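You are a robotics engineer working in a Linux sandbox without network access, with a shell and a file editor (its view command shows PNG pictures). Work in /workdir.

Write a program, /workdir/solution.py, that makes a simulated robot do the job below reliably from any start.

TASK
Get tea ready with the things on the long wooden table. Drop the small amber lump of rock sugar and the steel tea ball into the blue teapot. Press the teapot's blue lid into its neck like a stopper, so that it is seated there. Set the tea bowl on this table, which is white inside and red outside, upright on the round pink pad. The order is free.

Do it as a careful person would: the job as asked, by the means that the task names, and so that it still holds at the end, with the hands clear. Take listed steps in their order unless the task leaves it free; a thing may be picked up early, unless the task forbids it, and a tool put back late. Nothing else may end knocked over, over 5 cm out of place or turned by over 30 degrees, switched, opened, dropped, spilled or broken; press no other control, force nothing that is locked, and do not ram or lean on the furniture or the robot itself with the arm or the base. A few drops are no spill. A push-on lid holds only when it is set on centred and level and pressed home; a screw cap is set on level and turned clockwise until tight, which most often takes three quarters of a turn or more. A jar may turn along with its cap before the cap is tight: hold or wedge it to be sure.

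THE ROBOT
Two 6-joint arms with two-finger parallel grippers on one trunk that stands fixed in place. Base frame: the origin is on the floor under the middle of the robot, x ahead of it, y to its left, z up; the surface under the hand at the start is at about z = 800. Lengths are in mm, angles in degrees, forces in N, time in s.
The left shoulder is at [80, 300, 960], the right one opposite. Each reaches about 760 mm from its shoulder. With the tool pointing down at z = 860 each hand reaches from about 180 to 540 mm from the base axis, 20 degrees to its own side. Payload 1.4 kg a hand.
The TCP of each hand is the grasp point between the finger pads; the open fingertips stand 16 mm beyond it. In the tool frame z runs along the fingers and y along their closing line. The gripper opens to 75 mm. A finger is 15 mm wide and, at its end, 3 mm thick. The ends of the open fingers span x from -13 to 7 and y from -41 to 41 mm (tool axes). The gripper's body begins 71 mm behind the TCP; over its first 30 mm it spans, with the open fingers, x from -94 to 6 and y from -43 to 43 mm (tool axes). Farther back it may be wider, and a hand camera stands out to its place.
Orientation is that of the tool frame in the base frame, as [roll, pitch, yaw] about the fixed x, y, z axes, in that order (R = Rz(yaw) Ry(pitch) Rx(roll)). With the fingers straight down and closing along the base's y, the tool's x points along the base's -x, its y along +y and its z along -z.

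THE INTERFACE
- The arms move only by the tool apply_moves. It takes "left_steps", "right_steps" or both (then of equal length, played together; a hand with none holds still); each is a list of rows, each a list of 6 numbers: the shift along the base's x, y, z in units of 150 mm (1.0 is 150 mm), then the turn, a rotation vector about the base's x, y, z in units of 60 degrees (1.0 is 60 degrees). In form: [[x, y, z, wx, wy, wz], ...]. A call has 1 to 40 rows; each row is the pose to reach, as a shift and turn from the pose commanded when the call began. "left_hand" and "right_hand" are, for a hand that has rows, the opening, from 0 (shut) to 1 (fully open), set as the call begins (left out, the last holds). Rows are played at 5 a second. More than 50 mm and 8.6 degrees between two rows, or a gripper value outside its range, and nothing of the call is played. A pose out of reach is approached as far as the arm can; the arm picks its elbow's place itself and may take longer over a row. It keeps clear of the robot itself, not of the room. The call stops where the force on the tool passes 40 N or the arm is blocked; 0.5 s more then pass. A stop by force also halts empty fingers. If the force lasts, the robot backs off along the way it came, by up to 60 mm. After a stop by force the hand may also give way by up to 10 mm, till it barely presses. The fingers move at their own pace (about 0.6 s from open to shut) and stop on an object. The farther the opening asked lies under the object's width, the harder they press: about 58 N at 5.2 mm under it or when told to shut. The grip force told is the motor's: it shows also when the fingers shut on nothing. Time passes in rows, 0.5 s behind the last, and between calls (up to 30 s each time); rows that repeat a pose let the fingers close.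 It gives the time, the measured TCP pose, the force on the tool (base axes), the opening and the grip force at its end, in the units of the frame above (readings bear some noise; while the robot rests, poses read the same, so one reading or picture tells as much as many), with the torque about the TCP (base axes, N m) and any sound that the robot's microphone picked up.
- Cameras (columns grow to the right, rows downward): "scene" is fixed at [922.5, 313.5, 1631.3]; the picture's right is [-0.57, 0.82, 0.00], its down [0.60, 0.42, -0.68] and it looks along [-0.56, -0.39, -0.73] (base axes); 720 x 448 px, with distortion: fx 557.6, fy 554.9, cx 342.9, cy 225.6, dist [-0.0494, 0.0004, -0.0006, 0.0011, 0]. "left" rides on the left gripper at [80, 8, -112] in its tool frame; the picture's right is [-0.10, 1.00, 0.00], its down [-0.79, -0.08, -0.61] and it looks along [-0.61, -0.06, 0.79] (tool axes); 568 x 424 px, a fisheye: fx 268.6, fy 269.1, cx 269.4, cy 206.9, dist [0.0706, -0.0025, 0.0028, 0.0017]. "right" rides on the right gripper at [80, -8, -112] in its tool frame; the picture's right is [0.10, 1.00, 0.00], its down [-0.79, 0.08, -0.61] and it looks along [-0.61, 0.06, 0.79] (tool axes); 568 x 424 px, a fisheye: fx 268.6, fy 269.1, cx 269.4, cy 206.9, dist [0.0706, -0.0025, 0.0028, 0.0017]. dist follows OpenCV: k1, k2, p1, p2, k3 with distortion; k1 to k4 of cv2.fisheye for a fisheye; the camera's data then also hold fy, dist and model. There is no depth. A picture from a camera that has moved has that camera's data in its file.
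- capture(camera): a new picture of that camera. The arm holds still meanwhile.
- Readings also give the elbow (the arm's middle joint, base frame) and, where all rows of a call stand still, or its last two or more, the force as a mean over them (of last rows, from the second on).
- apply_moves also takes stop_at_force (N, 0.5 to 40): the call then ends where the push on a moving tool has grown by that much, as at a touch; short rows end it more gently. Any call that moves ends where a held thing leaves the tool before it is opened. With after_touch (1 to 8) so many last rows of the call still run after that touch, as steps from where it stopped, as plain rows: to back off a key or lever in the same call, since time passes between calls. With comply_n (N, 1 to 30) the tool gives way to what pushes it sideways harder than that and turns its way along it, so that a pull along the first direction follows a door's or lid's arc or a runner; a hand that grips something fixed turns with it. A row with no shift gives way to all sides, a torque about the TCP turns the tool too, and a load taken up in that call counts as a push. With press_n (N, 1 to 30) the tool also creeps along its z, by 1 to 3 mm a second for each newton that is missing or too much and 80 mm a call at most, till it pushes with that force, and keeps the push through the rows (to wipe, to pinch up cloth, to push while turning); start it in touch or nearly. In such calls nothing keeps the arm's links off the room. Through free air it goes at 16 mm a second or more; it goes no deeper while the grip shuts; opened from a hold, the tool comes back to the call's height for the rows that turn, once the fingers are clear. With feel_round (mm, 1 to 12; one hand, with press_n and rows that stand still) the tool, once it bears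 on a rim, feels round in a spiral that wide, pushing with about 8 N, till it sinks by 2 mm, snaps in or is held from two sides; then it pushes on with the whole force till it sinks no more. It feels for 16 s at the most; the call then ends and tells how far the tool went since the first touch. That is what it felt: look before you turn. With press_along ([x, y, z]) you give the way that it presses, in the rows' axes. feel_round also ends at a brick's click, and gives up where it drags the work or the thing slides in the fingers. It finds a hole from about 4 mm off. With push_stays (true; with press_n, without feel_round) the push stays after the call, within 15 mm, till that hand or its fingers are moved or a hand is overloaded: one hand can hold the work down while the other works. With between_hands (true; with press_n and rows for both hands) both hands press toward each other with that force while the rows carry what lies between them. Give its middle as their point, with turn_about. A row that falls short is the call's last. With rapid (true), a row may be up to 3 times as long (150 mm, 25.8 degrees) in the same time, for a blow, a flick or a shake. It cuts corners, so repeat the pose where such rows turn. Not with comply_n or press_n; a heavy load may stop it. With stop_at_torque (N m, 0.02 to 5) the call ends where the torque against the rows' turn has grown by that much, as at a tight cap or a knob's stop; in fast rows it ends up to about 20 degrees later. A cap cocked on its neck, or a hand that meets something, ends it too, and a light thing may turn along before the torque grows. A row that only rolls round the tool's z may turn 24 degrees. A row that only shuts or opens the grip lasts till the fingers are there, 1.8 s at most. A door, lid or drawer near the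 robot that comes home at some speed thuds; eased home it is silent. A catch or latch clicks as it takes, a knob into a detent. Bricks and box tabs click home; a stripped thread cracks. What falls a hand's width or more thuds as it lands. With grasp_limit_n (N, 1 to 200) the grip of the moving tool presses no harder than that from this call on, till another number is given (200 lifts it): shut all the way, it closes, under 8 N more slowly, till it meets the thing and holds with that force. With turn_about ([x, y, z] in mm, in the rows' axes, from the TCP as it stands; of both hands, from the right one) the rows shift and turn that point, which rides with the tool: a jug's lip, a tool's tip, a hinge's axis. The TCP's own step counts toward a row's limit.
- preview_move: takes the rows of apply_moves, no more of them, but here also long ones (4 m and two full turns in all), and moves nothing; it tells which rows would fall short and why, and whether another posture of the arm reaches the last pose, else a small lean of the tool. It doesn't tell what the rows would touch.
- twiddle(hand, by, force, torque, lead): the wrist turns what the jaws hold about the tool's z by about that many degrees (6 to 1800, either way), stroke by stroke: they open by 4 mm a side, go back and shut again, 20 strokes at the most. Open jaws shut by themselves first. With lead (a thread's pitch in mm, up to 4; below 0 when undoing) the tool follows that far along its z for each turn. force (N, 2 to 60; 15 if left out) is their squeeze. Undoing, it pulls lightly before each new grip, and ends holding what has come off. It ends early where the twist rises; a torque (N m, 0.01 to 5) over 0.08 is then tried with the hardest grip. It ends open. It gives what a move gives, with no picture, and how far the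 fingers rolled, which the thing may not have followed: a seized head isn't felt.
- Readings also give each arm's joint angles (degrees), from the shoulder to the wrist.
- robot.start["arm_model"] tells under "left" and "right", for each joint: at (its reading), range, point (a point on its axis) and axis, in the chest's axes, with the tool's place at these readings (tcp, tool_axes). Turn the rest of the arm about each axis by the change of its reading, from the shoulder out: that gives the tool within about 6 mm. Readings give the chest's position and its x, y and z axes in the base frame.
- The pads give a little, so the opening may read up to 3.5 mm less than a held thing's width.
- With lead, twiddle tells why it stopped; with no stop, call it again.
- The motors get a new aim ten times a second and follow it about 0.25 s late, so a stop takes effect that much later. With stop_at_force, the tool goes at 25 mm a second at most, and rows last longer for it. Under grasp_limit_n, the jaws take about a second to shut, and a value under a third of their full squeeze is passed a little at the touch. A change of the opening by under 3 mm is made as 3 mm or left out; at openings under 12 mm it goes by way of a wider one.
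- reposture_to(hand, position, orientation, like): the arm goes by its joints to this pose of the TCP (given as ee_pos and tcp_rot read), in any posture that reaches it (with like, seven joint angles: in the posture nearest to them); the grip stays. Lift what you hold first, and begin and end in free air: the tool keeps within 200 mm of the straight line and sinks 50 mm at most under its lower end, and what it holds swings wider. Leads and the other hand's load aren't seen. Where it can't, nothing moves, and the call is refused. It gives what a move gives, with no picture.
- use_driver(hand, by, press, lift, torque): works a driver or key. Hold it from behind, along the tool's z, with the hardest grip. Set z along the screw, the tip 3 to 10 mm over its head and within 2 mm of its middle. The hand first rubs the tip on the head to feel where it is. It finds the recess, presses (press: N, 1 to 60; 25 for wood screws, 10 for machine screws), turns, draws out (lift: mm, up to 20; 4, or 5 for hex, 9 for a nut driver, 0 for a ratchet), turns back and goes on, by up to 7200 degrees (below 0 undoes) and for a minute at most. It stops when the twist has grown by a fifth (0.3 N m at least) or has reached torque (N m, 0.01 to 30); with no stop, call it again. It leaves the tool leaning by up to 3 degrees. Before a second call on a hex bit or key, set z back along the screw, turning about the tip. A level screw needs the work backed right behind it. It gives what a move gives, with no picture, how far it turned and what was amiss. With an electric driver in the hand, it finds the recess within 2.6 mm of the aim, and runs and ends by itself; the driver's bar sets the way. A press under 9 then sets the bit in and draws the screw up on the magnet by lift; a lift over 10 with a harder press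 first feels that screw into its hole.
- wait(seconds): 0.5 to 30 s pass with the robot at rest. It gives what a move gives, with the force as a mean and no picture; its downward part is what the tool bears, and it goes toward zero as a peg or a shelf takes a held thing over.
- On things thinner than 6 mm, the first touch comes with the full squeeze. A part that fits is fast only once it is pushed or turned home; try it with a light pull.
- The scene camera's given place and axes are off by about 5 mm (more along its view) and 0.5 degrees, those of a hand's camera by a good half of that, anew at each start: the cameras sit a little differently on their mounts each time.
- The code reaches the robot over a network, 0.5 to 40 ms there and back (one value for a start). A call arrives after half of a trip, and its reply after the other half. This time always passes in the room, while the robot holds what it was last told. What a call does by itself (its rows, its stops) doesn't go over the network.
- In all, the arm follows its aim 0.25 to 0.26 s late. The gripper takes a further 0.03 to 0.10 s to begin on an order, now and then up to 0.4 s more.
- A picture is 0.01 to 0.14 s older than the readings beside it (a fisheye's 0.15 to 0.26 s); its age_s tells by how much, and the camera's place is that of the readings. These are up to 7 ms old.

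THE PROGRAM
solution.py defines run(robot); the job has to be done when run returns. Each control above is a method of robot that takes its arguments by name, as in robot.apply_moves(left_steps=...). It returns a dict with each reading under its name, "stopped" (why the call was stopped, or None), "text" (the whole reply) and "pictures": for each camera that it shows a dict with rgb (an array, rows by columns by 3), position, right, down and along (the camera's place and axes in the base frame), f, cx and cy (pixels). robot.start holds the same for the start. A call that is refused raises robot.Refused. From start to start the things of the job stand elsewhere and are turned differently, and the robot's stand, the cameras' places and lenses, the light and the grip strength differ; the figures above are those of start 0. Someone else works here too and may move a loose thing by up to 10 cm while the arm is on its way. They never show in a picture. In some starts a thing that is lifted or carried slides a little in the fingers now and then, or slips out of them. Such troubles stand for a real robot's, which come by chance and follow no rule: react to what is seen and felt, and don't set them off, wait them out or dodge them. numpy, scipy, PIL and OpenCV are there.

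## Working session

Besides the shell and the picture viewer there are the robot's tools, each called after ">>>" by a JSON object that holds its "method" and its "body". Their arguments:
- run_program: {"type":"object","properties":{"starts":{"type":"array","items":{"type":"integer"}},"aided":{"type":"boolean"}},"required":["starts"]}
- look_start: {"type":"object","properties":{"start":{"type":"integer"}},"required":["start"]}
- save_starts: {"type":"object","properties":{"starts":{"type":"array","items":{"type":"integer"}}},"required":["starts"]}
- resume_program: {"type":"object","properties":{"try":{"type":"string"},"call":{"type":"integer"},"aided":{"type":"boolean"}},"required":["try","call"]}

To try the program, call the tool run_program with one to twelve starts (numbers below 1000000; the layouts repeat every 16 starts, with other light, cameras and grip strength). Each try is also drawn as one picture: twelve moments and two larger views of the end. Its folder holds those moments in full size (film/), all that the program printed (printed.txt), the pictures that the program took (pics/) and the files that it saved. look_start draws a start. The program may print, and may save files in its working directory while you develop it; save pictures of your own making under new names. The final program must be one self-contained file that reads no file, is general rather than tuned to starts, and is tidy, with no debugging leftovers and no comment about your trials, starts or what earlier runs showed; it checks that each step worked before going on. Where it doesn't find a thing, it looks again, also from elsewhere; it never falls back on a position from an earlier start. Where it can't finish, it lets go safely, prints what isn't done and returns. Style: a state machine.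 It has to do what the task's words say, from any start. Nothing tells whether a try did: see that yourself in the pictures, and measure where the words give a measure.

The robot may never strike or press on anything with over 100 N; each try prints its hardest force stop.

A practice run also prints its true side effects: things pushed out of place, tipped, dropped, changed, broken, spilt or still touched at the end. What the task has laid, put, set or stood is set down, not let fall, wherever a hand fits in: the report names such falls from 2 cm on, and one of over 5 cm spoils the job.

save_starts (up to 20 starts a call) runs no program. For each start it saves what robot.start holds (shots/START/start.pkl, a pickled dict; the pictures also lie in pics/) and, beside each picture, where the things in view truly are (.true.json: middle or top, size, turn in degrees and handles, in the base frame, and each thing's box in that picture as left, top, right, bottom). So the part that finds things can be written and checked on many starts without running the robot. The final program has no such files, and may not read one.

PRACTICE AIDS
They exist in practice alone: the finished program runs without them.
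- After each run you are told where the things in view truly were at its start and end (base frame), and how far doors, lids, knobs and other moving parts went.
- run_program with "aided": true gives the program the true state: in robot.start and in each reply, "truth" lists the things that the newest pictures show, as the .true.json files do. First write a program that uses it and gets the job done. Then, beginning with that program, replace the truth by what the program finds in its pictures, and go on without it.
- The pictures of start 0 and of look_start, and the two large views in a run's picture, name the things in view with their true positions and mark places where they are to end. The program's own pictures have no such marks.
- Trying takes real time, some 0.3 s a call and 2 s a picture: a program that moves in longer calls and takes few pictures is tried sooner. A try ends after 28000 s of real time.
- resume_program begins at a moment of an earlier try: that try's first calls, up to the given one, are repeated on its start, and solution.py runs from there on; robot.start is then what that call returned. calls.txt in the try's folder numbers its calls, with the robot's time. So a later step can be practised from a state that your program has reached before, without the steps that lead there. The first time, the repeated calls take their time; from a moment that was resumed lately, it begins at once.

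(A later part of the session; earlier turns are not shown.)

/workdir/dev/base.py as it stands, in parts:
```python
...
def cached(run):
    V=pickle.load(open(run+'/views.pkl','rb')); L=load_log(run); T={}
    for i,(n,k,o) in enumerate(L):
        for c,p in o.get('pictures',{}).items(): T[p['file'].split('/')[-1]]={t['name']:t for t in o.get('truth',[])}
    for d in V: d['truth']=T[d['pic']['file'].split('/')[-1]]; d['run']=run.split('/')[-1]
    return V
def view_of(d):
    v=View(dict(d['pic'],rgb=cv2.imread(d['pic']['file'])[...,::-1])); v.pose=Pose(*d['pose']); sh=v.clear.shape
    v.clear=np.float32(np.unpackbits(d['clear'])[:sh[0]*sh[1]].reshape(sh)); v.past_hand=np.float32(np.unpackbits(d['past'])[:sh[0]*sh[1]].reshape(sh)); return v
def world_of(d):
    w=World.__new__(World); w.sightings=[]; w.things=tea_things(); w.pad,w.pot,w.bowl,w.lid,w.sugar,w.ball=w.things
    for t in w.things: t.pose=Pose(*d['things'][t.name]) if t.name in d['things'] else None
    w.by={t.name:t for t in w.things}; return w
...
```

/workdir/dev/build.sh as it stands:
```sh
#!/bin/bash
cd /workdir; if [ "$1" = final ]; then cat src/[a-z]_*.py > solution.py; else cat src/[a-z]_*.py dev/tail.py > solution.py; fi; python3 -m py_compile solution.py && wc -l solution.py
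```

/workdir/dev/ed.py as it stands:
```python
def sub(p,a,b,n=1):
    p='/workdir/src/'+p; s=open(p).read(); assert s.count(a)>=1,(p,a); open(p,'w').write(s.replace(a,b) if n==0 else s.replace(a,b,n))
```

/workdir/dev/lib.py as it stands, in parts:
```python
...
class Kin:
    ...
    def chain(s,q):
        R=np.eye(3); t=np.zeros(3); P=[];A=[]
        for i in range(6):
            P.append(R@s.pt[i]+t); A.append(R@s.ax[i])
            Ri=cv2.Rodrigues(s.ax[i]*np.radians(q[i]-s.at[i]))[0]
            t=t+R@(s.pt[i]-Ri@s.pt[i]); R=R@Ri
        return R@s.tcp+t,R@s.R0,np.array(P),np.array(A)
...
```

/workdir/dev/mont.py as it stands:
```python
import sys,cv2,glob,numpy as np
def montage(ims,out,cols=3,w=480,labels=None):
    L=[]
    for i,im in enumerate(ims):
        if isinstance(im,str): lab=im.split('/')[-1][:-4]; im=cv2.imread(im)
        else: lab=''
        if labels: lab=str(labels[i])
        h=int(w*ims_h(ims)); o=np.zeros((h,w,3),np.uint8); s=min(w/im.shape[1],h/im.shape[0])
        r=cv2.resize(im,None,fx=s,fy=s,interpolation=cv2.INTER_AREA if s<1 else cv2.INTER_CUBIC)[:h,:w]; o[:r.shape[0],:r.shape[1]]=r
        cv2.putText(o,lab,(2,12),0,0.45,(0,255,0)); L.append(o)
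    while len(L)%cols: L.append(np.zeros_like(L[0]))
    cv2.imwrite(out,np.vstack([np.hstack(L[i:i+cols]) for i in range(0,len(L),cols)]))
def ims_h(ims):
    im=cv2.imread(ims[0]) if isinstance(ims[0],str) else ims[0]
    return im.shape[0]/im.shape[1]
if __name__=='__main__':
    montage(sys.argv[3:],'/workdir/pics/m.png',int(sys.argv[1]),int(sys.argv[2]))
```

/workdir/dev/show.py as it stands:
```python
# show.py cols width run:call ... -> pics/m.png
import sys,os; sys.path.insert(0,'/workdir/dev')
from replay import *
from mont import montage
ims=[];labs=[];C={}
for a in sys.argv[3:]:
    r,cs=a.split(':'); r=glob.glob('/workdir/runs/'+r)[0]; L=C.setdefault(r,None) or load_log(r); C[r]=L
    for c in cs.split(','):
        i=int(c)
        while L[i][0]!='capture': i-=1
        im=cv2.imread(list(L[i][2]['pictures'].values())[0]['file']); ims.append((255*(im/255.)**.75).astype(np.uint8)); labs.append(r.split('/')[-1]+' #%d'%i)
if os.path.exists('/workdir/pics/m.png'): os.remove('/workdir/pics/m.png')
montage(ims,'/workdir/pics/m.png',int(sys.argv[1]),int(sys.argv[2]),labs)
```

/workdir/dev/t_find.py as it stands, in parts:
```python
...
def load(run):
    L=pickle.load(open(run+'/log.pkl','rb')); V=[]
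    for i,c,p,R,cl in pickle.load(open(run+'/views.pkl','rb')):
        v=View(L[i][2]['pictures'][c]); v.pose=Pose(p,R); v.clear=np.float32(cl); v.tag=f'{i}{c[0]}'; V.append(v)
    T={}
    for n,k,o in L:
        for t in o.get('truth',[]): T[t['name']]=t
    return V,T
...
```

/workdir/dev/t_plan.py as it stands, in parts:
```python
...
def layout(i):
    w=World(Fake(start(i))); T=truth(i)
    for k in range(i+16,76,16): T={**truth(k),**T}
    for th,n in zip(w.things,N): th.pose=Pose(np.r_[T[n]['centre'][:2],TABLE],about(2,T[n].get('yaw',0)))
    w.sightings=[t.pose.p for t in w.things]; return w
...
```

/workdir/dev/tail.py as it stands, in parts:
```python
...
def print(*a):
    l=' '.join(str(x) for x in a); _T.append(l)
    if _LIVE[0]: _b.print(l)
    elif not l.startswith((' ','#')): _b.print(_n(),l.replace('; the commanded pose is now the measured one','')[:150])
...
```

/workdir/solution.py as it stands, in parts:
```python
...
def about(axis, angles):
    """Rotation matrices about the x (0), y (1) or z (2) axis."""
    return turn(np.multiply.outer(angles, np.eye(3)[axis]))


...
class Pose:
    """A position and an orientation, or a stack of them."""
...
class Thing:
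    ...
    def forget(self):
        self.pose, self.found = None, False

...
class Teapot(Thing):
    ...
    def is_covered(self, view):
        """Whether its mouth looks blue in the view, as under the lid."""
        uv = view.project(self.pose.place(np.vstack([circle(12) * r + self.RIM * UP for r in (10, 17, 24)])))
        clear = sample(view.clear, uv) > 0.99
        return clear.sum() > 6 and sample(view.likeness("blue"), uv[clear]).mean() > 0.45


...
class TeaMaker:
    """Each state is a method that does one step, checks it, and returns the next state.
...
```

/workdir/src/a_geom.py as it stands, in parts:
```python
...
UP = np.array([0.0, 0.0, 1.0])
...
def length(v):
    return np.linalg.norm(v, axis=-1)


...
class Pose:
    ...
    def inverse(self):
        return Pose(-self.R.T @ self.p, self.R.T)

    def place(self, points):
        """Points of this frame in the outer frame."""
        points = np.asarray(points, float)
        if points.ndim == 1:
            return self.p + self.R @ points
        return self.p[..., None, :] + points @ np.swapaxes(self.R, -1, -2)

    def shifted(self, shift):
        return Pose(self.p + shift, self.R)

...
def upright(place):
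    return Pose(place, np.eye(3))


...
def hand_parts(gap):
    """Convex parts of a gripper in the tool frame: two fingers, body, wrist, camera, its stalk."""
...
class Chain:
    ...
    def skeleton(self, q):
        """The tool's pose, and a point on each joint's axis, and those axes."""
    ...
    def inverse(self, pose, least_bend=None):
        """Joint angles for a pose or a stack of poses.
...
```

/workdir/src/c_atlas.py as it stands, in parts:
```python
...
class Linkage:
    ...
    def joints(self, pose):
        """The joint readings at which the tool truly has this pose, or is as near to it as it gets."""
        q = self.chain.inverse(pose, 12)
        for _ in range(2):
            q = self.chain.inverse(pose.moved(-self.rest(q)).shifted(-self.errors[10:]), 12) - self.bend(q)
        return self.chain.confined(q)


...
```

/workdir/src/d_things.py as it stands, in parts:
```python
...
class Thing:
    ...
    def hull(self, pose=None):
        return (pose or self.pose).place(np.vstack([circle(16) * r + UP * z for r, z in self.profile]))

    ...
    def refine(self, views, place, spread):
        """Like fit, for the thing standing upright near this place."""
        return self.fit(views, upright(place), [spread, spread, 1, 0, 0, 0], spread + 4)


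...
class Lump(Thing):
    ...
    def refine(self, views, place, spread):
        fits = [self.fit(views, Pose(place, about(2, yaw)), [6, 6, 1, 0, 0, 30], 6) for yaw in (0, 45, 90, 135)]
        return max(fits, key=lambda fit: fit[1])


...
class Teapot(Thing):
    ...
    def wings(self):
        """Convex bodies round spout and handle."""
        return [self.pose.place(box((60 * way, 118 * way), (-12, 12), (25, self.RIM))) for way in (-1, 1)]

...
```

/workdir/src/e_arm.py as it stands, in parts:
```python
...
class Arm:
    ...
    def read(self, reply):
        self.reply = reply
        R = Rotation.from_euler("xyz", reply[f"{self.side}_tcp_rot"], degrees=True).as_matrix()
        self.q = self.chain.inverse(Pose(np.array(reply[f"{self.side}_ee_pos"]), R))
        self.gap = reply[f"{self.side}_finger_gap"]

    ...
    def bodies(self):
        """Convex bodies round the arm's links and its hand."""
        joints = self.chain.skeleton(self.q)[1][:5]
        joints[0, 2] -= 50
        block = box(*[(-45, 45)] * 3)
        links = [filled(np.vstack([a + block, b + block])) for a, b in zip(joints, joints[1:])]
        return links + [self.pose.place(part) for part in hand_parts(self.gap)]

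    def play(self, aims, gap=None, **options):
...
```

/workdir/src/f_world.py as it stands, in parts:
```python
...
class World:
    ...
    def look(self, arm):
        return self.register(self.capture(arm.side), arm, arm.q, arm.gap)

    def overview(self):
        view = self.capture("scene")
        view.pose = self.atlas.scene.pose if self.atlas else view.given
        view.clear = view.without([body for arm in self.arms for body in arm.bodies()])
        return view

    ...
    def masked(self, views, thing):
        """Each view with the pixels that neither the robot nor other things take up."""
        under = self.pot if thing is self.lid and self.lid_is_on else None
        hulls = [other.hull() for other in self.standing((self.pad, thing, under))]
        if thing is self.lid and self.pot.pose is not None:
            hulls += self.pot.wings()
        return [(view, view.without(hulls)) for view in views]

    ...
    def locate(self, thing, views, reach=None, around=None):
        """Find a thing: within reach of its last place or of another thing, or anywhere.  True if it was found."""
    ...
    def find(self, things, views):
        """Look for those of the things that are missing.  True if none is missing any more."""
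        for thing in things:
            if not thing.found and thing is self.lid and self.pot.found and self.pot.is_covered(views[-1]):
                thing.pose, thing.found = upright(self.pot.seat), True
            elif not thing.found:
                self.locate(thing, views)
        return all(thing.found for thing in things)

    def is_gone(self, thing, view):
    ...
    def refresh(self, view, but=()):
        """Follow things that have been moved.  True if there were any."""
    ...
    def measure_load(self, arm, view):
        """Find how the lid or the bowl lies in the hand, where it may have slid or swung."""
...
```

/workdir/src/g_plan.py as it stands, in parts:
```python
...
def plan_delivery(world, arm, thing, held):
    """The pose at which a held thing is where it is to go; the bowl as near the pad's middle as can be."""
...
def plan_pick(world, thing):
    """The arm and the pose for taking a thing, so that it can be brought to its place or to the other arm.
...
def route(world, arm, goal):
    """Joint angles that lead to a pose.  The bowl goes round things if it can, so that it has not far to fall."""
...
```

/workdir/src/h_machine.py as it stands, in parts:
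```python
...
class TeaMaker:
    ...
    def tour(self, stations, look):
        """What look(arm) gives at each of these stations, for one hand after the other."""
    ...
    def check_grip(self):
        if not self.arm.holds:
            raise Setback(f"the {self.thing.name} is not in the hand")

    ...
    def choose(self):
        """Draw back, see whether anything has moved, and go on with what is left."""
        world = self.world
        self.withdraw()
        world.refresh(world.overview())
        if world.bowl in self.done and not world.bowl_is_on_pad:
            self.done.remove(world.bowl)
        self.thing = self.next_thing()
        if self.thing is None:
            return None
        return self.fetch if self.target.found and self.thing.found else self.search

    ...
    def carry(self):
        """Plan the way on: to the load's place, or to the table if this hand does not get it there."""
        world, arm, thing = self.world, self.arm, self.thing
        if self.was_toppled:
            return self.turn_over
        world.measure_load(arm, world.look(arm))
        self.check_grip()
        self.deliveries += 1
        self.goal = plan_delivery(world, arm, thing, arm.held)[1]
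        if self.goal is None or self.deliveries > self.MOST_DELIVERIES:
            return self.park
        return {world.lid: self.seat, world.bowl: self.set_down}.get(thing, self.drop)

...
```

View /workdir/pics/m.png

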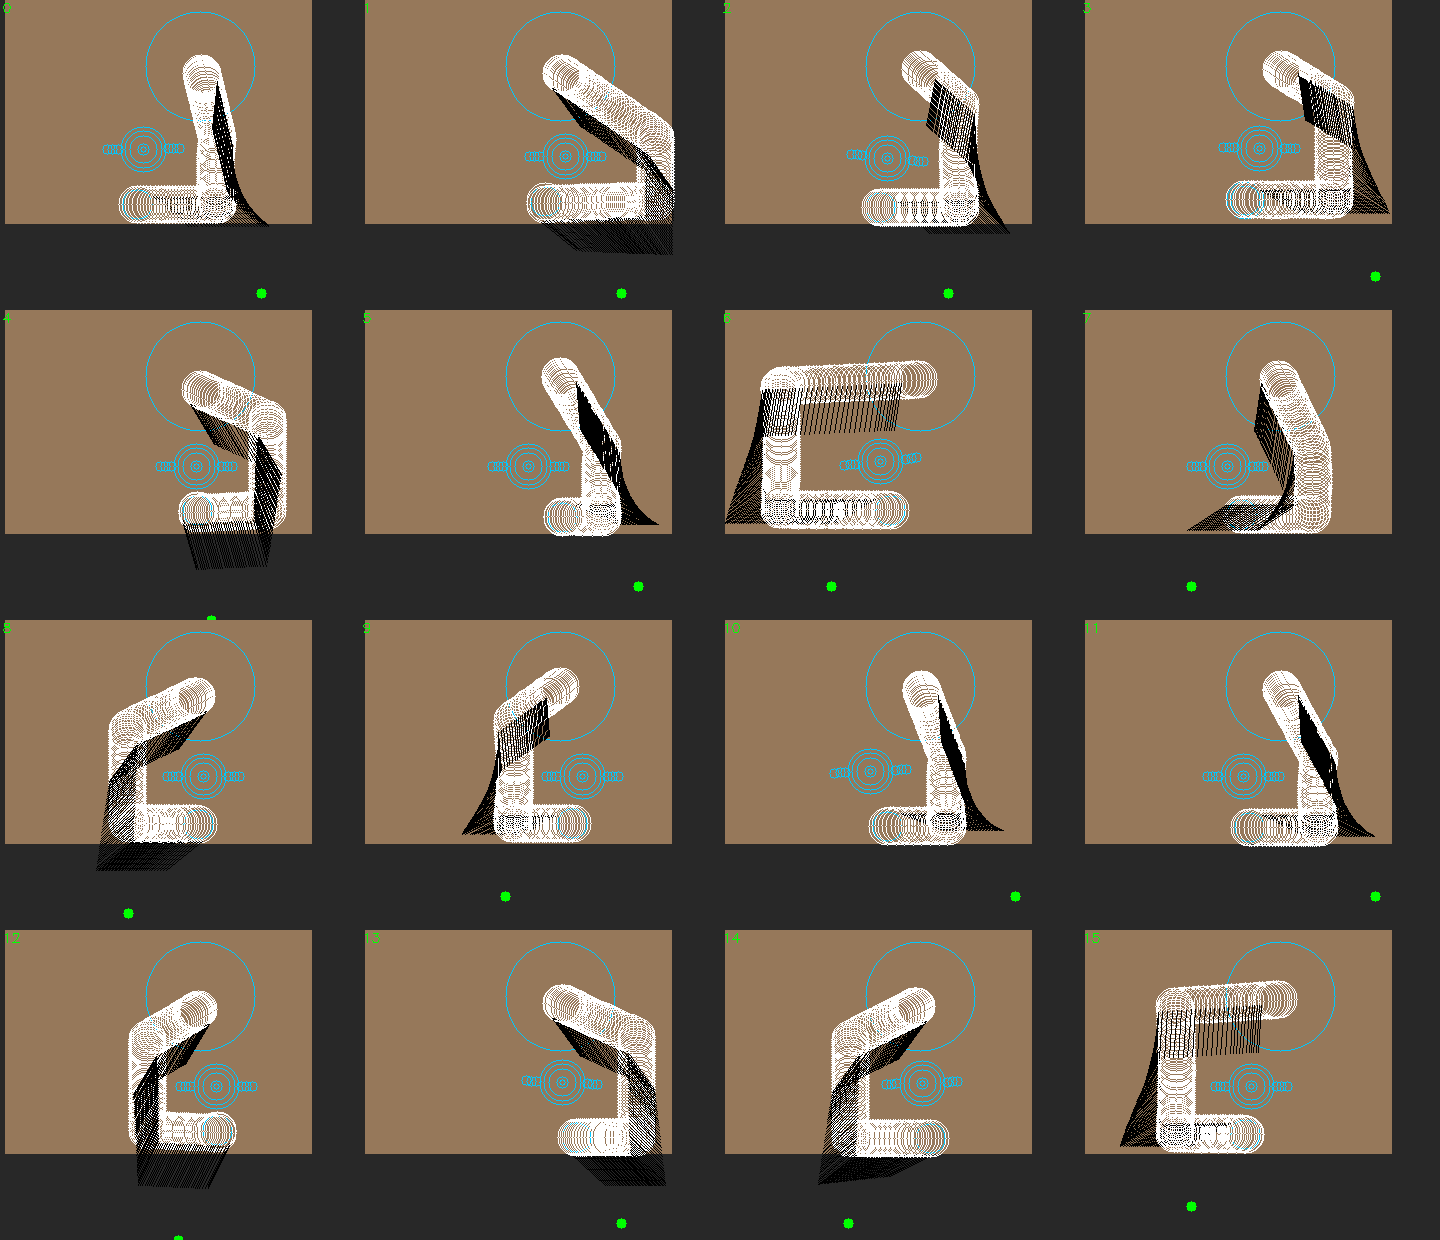

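```bash
cd /workdir
cat > dev/t_links.py <<'EOF'
exec(open('/workdir/dev/t_plan.py').read().split("if __name__")[0])
for i in range(16):
    w=layout(i); w.ball.pose=w.sugar.pose=None; w.lid.pose=upright(w.pot.seat); th=w.bowl
    arm,pose=plan_pick(w,th)[1]; held=pose.inverse()@th.pose; goal=plan_delivery(w,arm,th,held)[1]
    arm.q=arm.linkage.joints(pose.shifted(35*UP)); arm.load,arm.held,arm.gap=th,held,4; th.pose=None
    path=route(w,arm,goal.shifted(35*UP)); path=np.vstack([path,arm.linkage.joints(goal)]); out=[]
    H=np.vstack([w.pot.hull(),w.lid.hull()]+w.pot.wings())
    for q in path:
        J=arm.chain.skeleton(q)[1][1:5]
        out.append([length(np.linspace(a,b,30)[:,None]-H).min() for a,b in zip(J,J[1:])])
    out=np.array(out); print(i,arm.side,'link axes to pot: min',out[:-1].min(0).round(),'at goal',out[-1].round())
print(arm.chain.links,arm.chain.tcp)
EOF
python3 dev/t_links.py
```

```text
0 right link axes to pot: min [304. 223. 184.] at goal [302. 197. 176.]
1 right link axes to pot: min [221. 134. 118.] at goal [219. 108. 111.]
2 right link axes to pot: min [233. 182. 177.] at goal [229. 157. 166.]
3 right link axes to pot: min [257. 191. 169.] at goal [255. 165. 158.]
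4 right link axes to pot: min [222. 131. 115.] at goal [223. 104.  96.]
5 right link axes to pot: min [260. 203. 177.] at goal [255. 180. 183.]
6 left link axes to pot: min [201. 136. 154.] at goal [197. 111. 132.]
7 left link axes to pot: min [182. 135. 124.] at goal [177. 114. 150.]
8 left link axes to pot: min [235. 143. 128.] at goal [232. 115. 108.]
9 left link axes to pot: min [228. 196. 167.] at goal [226. 175. 183.]
10 right link axes to pot: min [315. 232. 182.] at goal [312. 208. 189.]
11 right link axes to pot: min [279. 215. 168.] at goal [276. 192. 184.]
12 left link axes to pot: min [227. 138. 127.] at goal [230. 113. 106.]
13 right link axes to pot: min [233. 136. 120.] at goal [230. 108. 102.]
14 left link axes to pot: min [239. 141. 118.] at goal [237. 111.  99.]
15 left link axes to pot: min [209. 143. 161.] at goal [204. 119. 138.]
(np.float64(263.9907952940784), np.float64(252.2672590725955), np.float64(73.97054426111514)) [ 43.91  -0.07 166.34]
```

```bash
cd /workdir; cat > /tmp/e4.py <<'EOF'
exec(open('/workdir/dev/ed.py').read())
sub('e_arm.py','''        """Convex bodies round the arm's links and its hand."""''','''        """Convex bodies round the arm's links, its hand and its load."""''')
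sub('e_arm.py','''        return links + [self.pose.place(part) for part in hand_parts(self.gap)]
''','''        load = [self.load.hull(self.load_pose)] if self.load else []
        return links + [self.pose.place(part) for part in hand_parts(self.gap)] + load
''')
sub('h_machine.py','''        world.measure_load(arm, world.look(arm))
        self.check_grip()
        self.deliveries += 1
''','''        world.refresh(world.overview())
        world.measure_load(arm, world.look(arm))
        self.check_grip()
        self.deliveries += 1
''')
EOF
python3 /tmp/e4.py; dev/build.sh; sed -n 105,120p runs/039_start2006/calls.txt
```

```text
1840 solution.py
105 166.5 s capture
106 167.7 s apply_moves
107 171.4 s apply_moves
108 172.9 s apply_moves
109 172.9 s capture
110 177.7 s apply_moves
111 179.2 s apply_moves
112 181.4 s apply_moves
113 184.9 s apply_moves
114 184.9 s capture
115 191.4 s apply_moves
116 191.4 s capture
117 191.6 s capture
118 193.5 s apply_moves
119 194.4 s apply_moves
120 194.4 s capture
```

```bash
cd /workdir; cat > dev/x_bowl.py <<'EOF'

# ---- dev only: resume with everything but the bowl done ----
_survey=TeaMaker.survey
def survey(self):
    _survey(self); w=self.world
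    self.done|={w.ball,w.sugar,w.lid}; w.ball.forget(); w.sugar.forget(); w.lid.pose=upright(w.pot.seat); w.lid.found=True
    w.bowl.forget(); w.bowl.tried=[upright(np.zeros(3))]
    return self.choose
TeaMaker.survey=survey
EOF
cat dev/x_bowl.py >> solution.py
```

```text
(no output)
```

>>> {"method": "resume_program", "body": {"try": "039_start2006", "call": 113}}

```text
start 2006: the program crashed; ended at 205 s after 16 calls; force stops 0; side effects: piala b tipped; piala b was dropped, not set down; tea bowl was let fall 14 cm into its place; picture: runs/040_start2006/film.png
truly, at the start (base frame, mm): rock sugar lump middle [595.0, 346.0, 808.0], turned -85.0 degrees; teapot middle [435.0, 153.0, 858.0], turned 96.0 degrees; filled tea ball middle [478.0, 320.0, 832.0], turned -176.0 degrees; teapot lid middle [400.0, -214.0, 827.0], turned 36.0 degrees; tea bowl middle [290.0, 125.0, 827.0], turned 90.0 degrees; quilted pot pad middle [690.0, 35.0, 807.0]
truly, at the end (base frame, mm): teapot middle [436.0, 153.0, 858.0], turned 96.0 degrees; teapot lid middle [438.0, 149.0, 931.0], turned 69.0 degrees; tea bowl middle [350.0, 92.0, 833.0], turned 91.0 degrees; quilted pot pad middle [690.0, 35.0, 807.0]
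resumed True []
#13 END calls 14 cpu 9 MB 224
Traceback (most recent call last):
  File "solution.py", line 1837, in run
    try: _R[-1].run()
         ~~~~~~~~~~^^
  File "solution.py", line 1427, in run
    state = state()
  File "solution.py", line 1846, in survey
    self.done|={w.ball,w.sugar,w.lid}; w.ball.forget(); w.sugar.forget(); w.lid.pose=upright(w.pot.seat); w.lid.found=True
                                                                                             ^^^^^^^^^^
  File "solution.py", line 875, in seat
    return self.pose.p + self.SEAT * UP
           ^^^^^^^^^^^
AttributeError: 'NoneType' object has no attribute 'p'
```

```bash
cd /workdir; cat runs/040_start2006/trace.txt; python3 dev/show.py 3 560 040_start2006:3,5,8,10,13
```

```text
#0 STATE survey None
   #13 look 496 [-1.1  4.1  5.8  0.6  2.8  0.4]
   #13 look 560 [-2.5 -3.1  1.1 -0.1  0.3 -0.3]
   #13 look 543 [-2.8 -5.   1.2 -0.5 -0.4  2.1]
   #13 look 365 [ 2.2 -3.8  0.3  0.7 -0.7  0.1]
   #13 locate pad 5 True [683.6  38.7 798.9]   (0.80 0.55 2.4)
   #13 locate teapot 5 False    (0.67 0.32 11.4 @431,151)
   #13 locate tea bowl 5 True [813.6 208.1 800.1]   (0.49 0.35 1.0)
   #13 locate lid 5 False    
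   #13 locate sugar 5 False    
   #13 locate tea ball 5 False    
END calls 14 cpu 9 MB 224
```

View /workdir/pics/m.png

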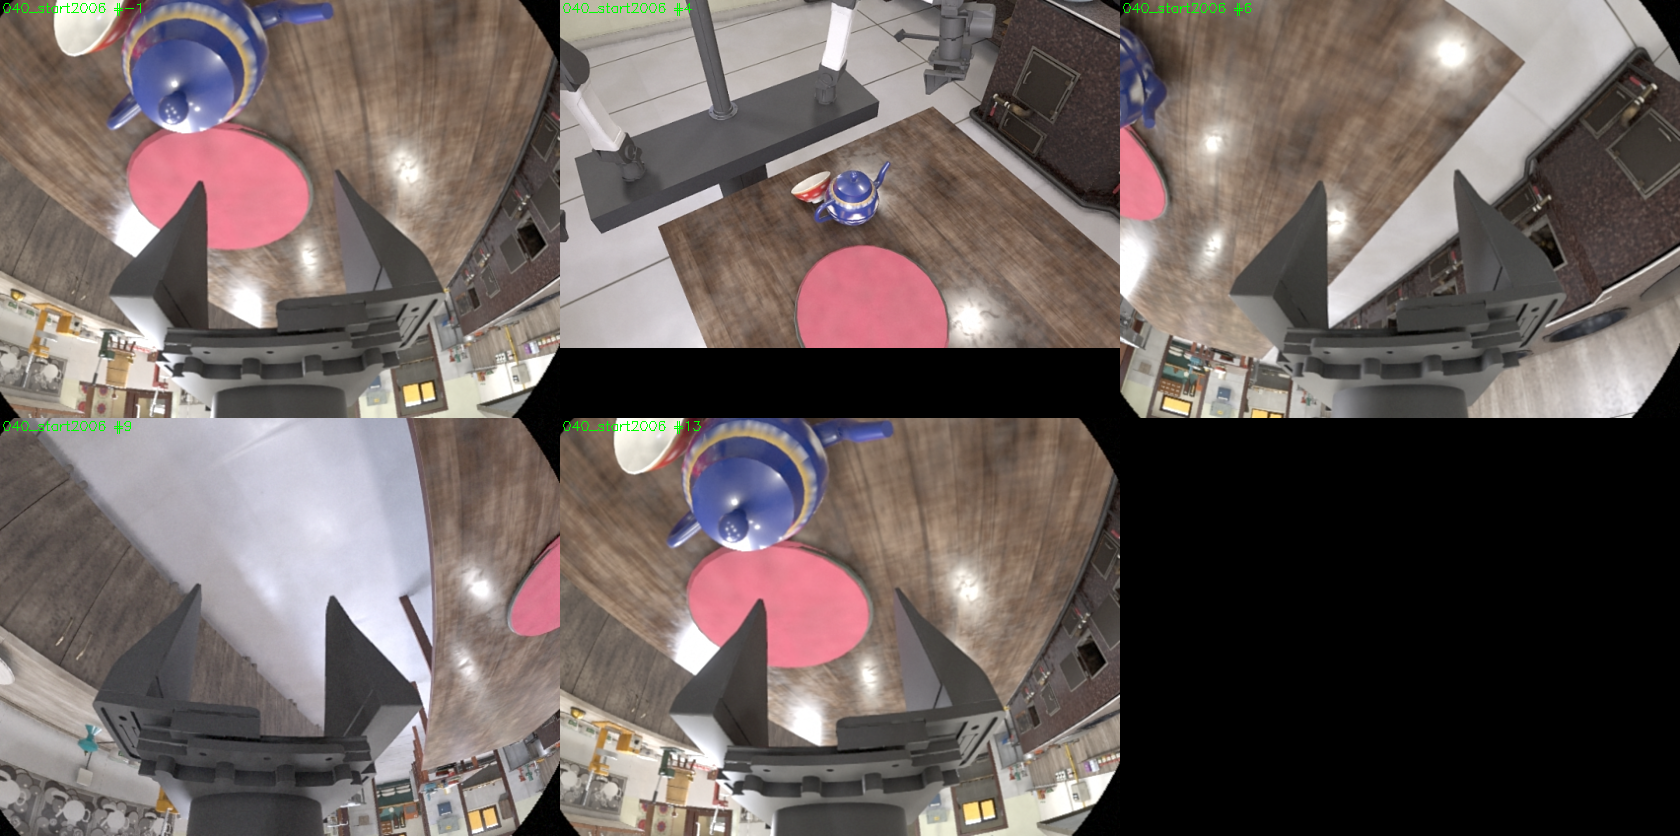

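```bash
cd /workdir; ls runs/*/views.pkl | wc -l; ls runs/*/views.pkl | tail -30 | tr '\n' ' '; cat dev/cache.py; cat > dev/t_lidon.py <<'EOF'
exec(open('/workdir/dev/base.py').read())
for run in sorted(glob.glob('/workdir/runs/'+sys.argv[1]+'/views.pkl')):
    run=run[:-10]; D=[d for d in cached(run) if 'lid' in d['things'] and d['things']['lid'][0][2]>880 and d['side']=='scene'][:1]
    for d in D:
        w=world_of(d); v=view_of(d); a=w.pot.refine(w.masked([v],w.pot),w.pot.pose.p,3); w.lid.forget(); b=w.pot.refine(w.masked([v],w.pot),w.pot.pose.p,3)
        print(run[-14:],'masked %.2f %.1f unmasked %.2f %.1f'%(*a[1:],*b[1:]),b[0].p-a[0].p)
EOF
python3 dev/t_lidon.py '0[12]*'
```

```text
38
runs/011_start6/views.pkl runs/011_start7/views.pkl runs/011_start8/views.pkl runs/011_start9/views.pkl runs/012_start14/views.pkl runs/012_start15/views.pkl runs/012_start17/views.pkl runs/012_start18/views.pkl runs/012_start20/views.pkl runs/012_start22/views.pkl runs/012_start23/views.pkl runs/012_start26/views.pkl runs/012_start28/views.pkl runs/012_start31/views.pkl runs/012_start41/views.pkl runs/012_start43/views.pkl runs/015_start3/views.pkl runs/016_start1/views.pkl runs/016_start3/views.pkl runs/017_start0/views.pkl runs/017_start2/views.pkl runs/017_start4/views.pkl runs/017_start5/views.pkl runs/017_start6/views.pkl runs/017_start7/views.pkl runs/031_start1/views.pkl runs/031_start5/views.pkl runs/033_start1/views.pkl runs/033_start5/views.pkl runs/033_start7/views.pkl # replays runs with their own code and caches every view (pose, masks, state) in views.pkl
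import sys,os; sys.path.insert(0,'/workdir/dev')
from replay import *
def build(run):
    V=[]
    def patch(G):
        W=G['World']
        def rec(self,v,arm):
            R=G['_R'][0]; M=G['_R'][-1]
            V.append(dict(v=v,call=len(R.log)-1,side=arm.side if arm else 'scene',things={t.name:(t.pose.p,t.pose.R) for t in self.things if t.pose is not None},
                 tool=(arm.pose.p,arm.pose.R) if arm else None,load=arm.load.name if arm and arm.load else None,held=(arm.held.p,arm.held.R) if arm and arm.load else None,
                 todo=M.thing.name if M.thing else None,pose=(v.pose.p,v.pose.R),gap=arm.gap if arm else 0))
        f0=G['View'].__init__
        def init(self,pic): f0(self,pic); self.pic={k:x for k,x in pic.items() if k!='rgb'}
        G['View'].__init__=init
        f=W.register
        def g(self,v,arm,*a): r=f(self,v,arm,*a); rec(self,v,arm); return r
        W.register=g
        f2=W.overview
        def h(self): r=f2(self); rec(self,r,None); return r
        W.overview=h
    G,M=replay(run,own=True,quiet=True,patch=patch)
    for i,d in enumerate(V):
        v=d.pop('v'); d['pic']=v.pic; d['clear']=np.packbits(v.clear>0); d['past']=np.packbits(getattr(v,'past_hand',v.clear)>0)
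        if i<7: d['pose']=(v.pose.p,v.pose.R)
    pickle.dump(V,open(run+'/views.pkl','wb')); print(run,len(V),flush=True)
if __name__=='__main__':
    for run in sys.argv[1:]:
        if not os.path.exists(run+'/views.pkl'): build(os.path.abspath(run))Traceback (most recent call last):
  File "/workdir/dev/t_lidon.py", line 3, in <module>
    run=run[:-10]; D=[d for d in cached(run) if 'lid' in d['things'] and d['things']['lid'][0][2]>880 and d['side']=='scene'][:1]
                                 ~~~~~~^^^^^
  File "<string>", line 15, in cached
TypeError: tuple indices must be integers or slices, not str
```

```bash
cd /workdir; for r in runs/037_* runs/038_*; do python3 dev/cache.py $r; done; python3 dev/t_lidon.py '03[78]*'
```

```text
/workdir/runs/037_start72 45
/workdir/runs/037_start73 45
/workdir/runs/037_start74 45
/workdir/runs/037_start75 45
/workdir/runs/037_start76 45
/workdir/runs/037_start77 45
/workdir/runs/038_start2000 45
/workdir/runs/038_start2001 48
/workdir/runs/038_start2002 54
/workdir/runs/038_start2003 48
/workdir/runs/038_start2004 57
/workdir/runs/038_start2005 45
ns/037_start72 masked 0.72 1.1 unmasked 0.41 2.6 [-0.97  0.75 -0.13]
ns/037_start73 masked 0.66 1.1 unmasked 0.57 1.9 [-0.08 -0.47 -0.17]
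ns/037_start74 masked 0.66 1.2 unmasked 0.38 2.6 [ 0.35 -0.31 -0.05]
ns/037_start75 masked 0.70 1.1 unmasked 0.41 2.6 [0.67 0.73 0.01]
ns/037_start76 masked 0.72 1.0 unmasked 0.40 2.1 [-1.48 -1.1   0.16]
ns/037_start77 masked 0.48 1.1 unmasked 0.35 2.1 [-2.78 -2.63  0.58]
/038_start2000 masked 0.76 1.1 unmasked 0.43 2.2 [-0.69  0.69  0.08]
/038_start2001 masked 0.67 1.1 unmasked 0.41 2.3 [-0.47  1.71 -0.11]
/038_start2002 masked 0.64 1.1 unmasked 0.34 2.5 [-0.5  -0.04 -0.06]
/038_start2003 masked 0.61 1.2 unmasked 0.35 2.6 [-0.17 -0.23 -0.2 ]
/038_start2004 masked 0.68 0.9 unmasked 0.42 2.4 [ 0.88 -2.96  0.38]
/038_start2005 masked 0.77 1.2 unmasked 0.54 2.3 [ 0.16 -0.11 -0.09]
```

```bash
cd /workdir; cat > /tmp/e5.py <<'EOF'
exec(open('/workdir/dev/ed.py').read())
sub('f_world.py','''        for thing in things:
            if not thing.found and thing is self.lid and self.pot.found and self.pot.is_covered(views[-1]):
                thing.pose, thing.found = upright(self.pot.seat), True
            elif not thing.found:
                self.locate(thing, views)
        return all(thing.found for thing in things)
''','''        if not self.lid.found and self.pot.pose is not None and self.pot.is_covered(views[-1]):
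            self.lid.pose, self.lid.found = upright(self.pot.seat), True
        return all([thing.found or self.locate(thing, views) for thing in things])
''')
EOF
python3 /tmp/e5.py; cat > dev/x_bowl.py <<'EOF'

# ---- dev only: resume with everything but the bowl done ----
_survey=TeaMaker.survey
def survey(self):
    _survey(self); w=self.world
    if w.pot.pose is None: w.pot.pose=Pose(np.array([432.,153,800]),about(2,96)); w.pot.found=True
    self.done|={w.ball,w.sugar,w.lid}; w.ball.forget(); w.sugar.forget(); w.lid.pose=upright(w.pot.seat); w.lid.found=True
    w.bowl.forget(); w.bowl.tried=[upright(np.zeros(3))]
    return self.choose
TeaMaker.survey=survey
EOF
dev/build.sh; cat dev/x_bowl.py >> solution.py
```

```text
1837 solution.py
```

>>> {"method": "resume_program", "body": {"try": "039_start2006", "call": 113}}

```text
start 2006: the program ran to its end; ended at 338 s after 78 calls; force stops 0; side effects: none; picture: runs/041_start2006/film.png
truly, at the start (base frame, mm): rock sugar lump middle [595.0, 346.0, 808.0], turned -85.0 degrees; teapot middle [435.0, 153.0, 858.0], turned 96.0 degrees; filled tea ball middle [478.0, 320.0, 832.0], turned -176.0 degrees; teapot lid middle [400.0, -214.0, 827.0], turned 36.0 degrees; tea bowl middle [290.0, 125.0, 827.0], turned 90.0 degrees; quilted pot pad middle [690.0, 35.0, 807.0]
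truly, at the end (base frame, mm): teapot middle [436.0, 153.0, 858.0], turned 96.0 degrees; teapot lid middle [438.0, 149.0, 931.0], turned 69.0 degrees; tea bowl middle [688.0, 29.0, 842.0], turned 170.0 degrees; quilted pot pad middle [690.0, 35.0, 807.0]
resumed True []
#37 Setback: the left arm has stopped: stopped in row 5 (left hand): the held thing left the tool
#75 END calls 76 cpu 30 MB 325
```

```bash
cd /workdir; cat runs/041_start2006/trace.txt
```

```text
#0 STATE survey None
   #13 look 495 [-1.2  4.   5.5  0.5  2.9  0.4]
   #13 look 539 [-2.3 -2.8  1.2 -0.1  0.1 -0.3]
   #13 look 522 [-3.  -4.9  1.4 -0.5 -0.3  2.1]
   #13 look 365 [ 1.9 -4.   0.7  0.7 -0.6  0.1]
   #13 locate pad 5 True [683.5  38.6 799. ]   (0.81 0.55 2.6)
   #13 locate teapot 5 False    (0.67 0.32 11.4 @431,151)
   #13 locate tea bowl 5 True [813.7 207.7 800.1]   (0.49 0.33 1.0)
   #13 locate lid 5 False    
   #13 locate sugar 5 False    
   #13 locate tea ball 5 False    
#13 STATE choose None
#14 STATE search tea bowl
   #25 locate tea bowl 5 True [363.6  96.2 813.4] tilt 42  (0.50 0.43 1.0 @813,208) (0.47 0.31 1.3 @853,179)
#25 STATE fetch tea bowl
   #27 look 498 [ 0.4  2.3 -2.9  0.5  0.2  0.1]
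   #27 locate tea bowl 1 True [362.1  96.9 813.6] tilt 42 [-1.5  0.7  0.2] 
   #28 settled [ 0.9  1.6  2.  -0.2 -0.5  0.3]
   #29 locate tea bowl 1 True [361.3  97.  813.4] tilt 42 [-0.9  0.1 -0.2] 
   #34 locate tea bowl 1 True [360.4  96.9 812.4] tilt 42 [-0.9 -0.1 -1. ] 
   #36 grip left 0 -> 6.2 35.3 [371.1  76.1 880.5] lean 28
  #37 !! stopped in row 5 (left hand): the held thing left the tool; the commanded pose is now the measured one []
Setback: the left arm has stopped: stopped in row 5 (left hand): the held thing left the tool; the commanded pose is now the measured one
#37 STATE recover tea bowl
   #38 grip left 14 -> 14.0 0.0 [371.9  76.4 916.2] lean 28
#39 STATE choose tea bowl
#41 STATE search tea bowl
   #52 locate tea bowl 5 True [365.7  89.5 810.8] tilt 32  (0.65 0.28 3.0 @340,53) (0.54 0.27 2.2 @358,87) (0.49 0.37 1.0 @810,210)
#52 STATE fetch tea bowl
   #54 locate tea bowl 1 True [365.2  90.  811.4] tilt 32 [-0.5  0.4  0.6] 
   #56 locate tea bowl 1 True [365.2  89.6 811.1] tilt 32 [-0.  -0.3 -0.3] 
   #58 locate tea bowl 1 True [365.2  89.8 811.5] tilt 32 [0.  0.1 0.4] 
   #60 grip left 0 -> 5.1 35.4 [302.8  88.  840.7] lean 28
#61 STATE carry tea bowl
   #63 load None [-3.3 -5.7  6.7 -1.3 -6.  -2.9] at [358.   89.  835.8] tilt 25.4 fits 0.84 0.33 0.86 0.23 0.28
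#63 STATE set_down tea bowl
   #65 look 457 [-1.1  0.8 -7.   0.5  0.5 -0.3]
   #65 locate pad 1 True [675.8  47.4 800. ]  [-7.7  8.8  1. ] (K 0.36 0.4 @679,42) (0.63 0.57 0.3)
   #65 load None [-1.1  1.4  2.3 -0.5 -0.3  0.2] at [669.2  44.  827.7] tilt 2.1 fits 0.59 0.19 0.26 0.36 0.16
   #70 load None [-0.1  0.3  0.1 -0.1  0.   0.1] at [682.4  37.2 817.8] tilt 1.5 fits 0.66 0.24 0.40 0.21 0.26
   #71 grip left 32 -> 31.6 0.1 [631.5  25.9 867.4] lean 40
   #73 locate tea bowl 1 True [682.4  36.5 816.6]  [ 0.  -0.7 -1.2] (K 0.70 1.0) (0.60 0.70 1.0)
#73 STATE choose tea bowl
END calls 76 cpu 30 MB 325
```

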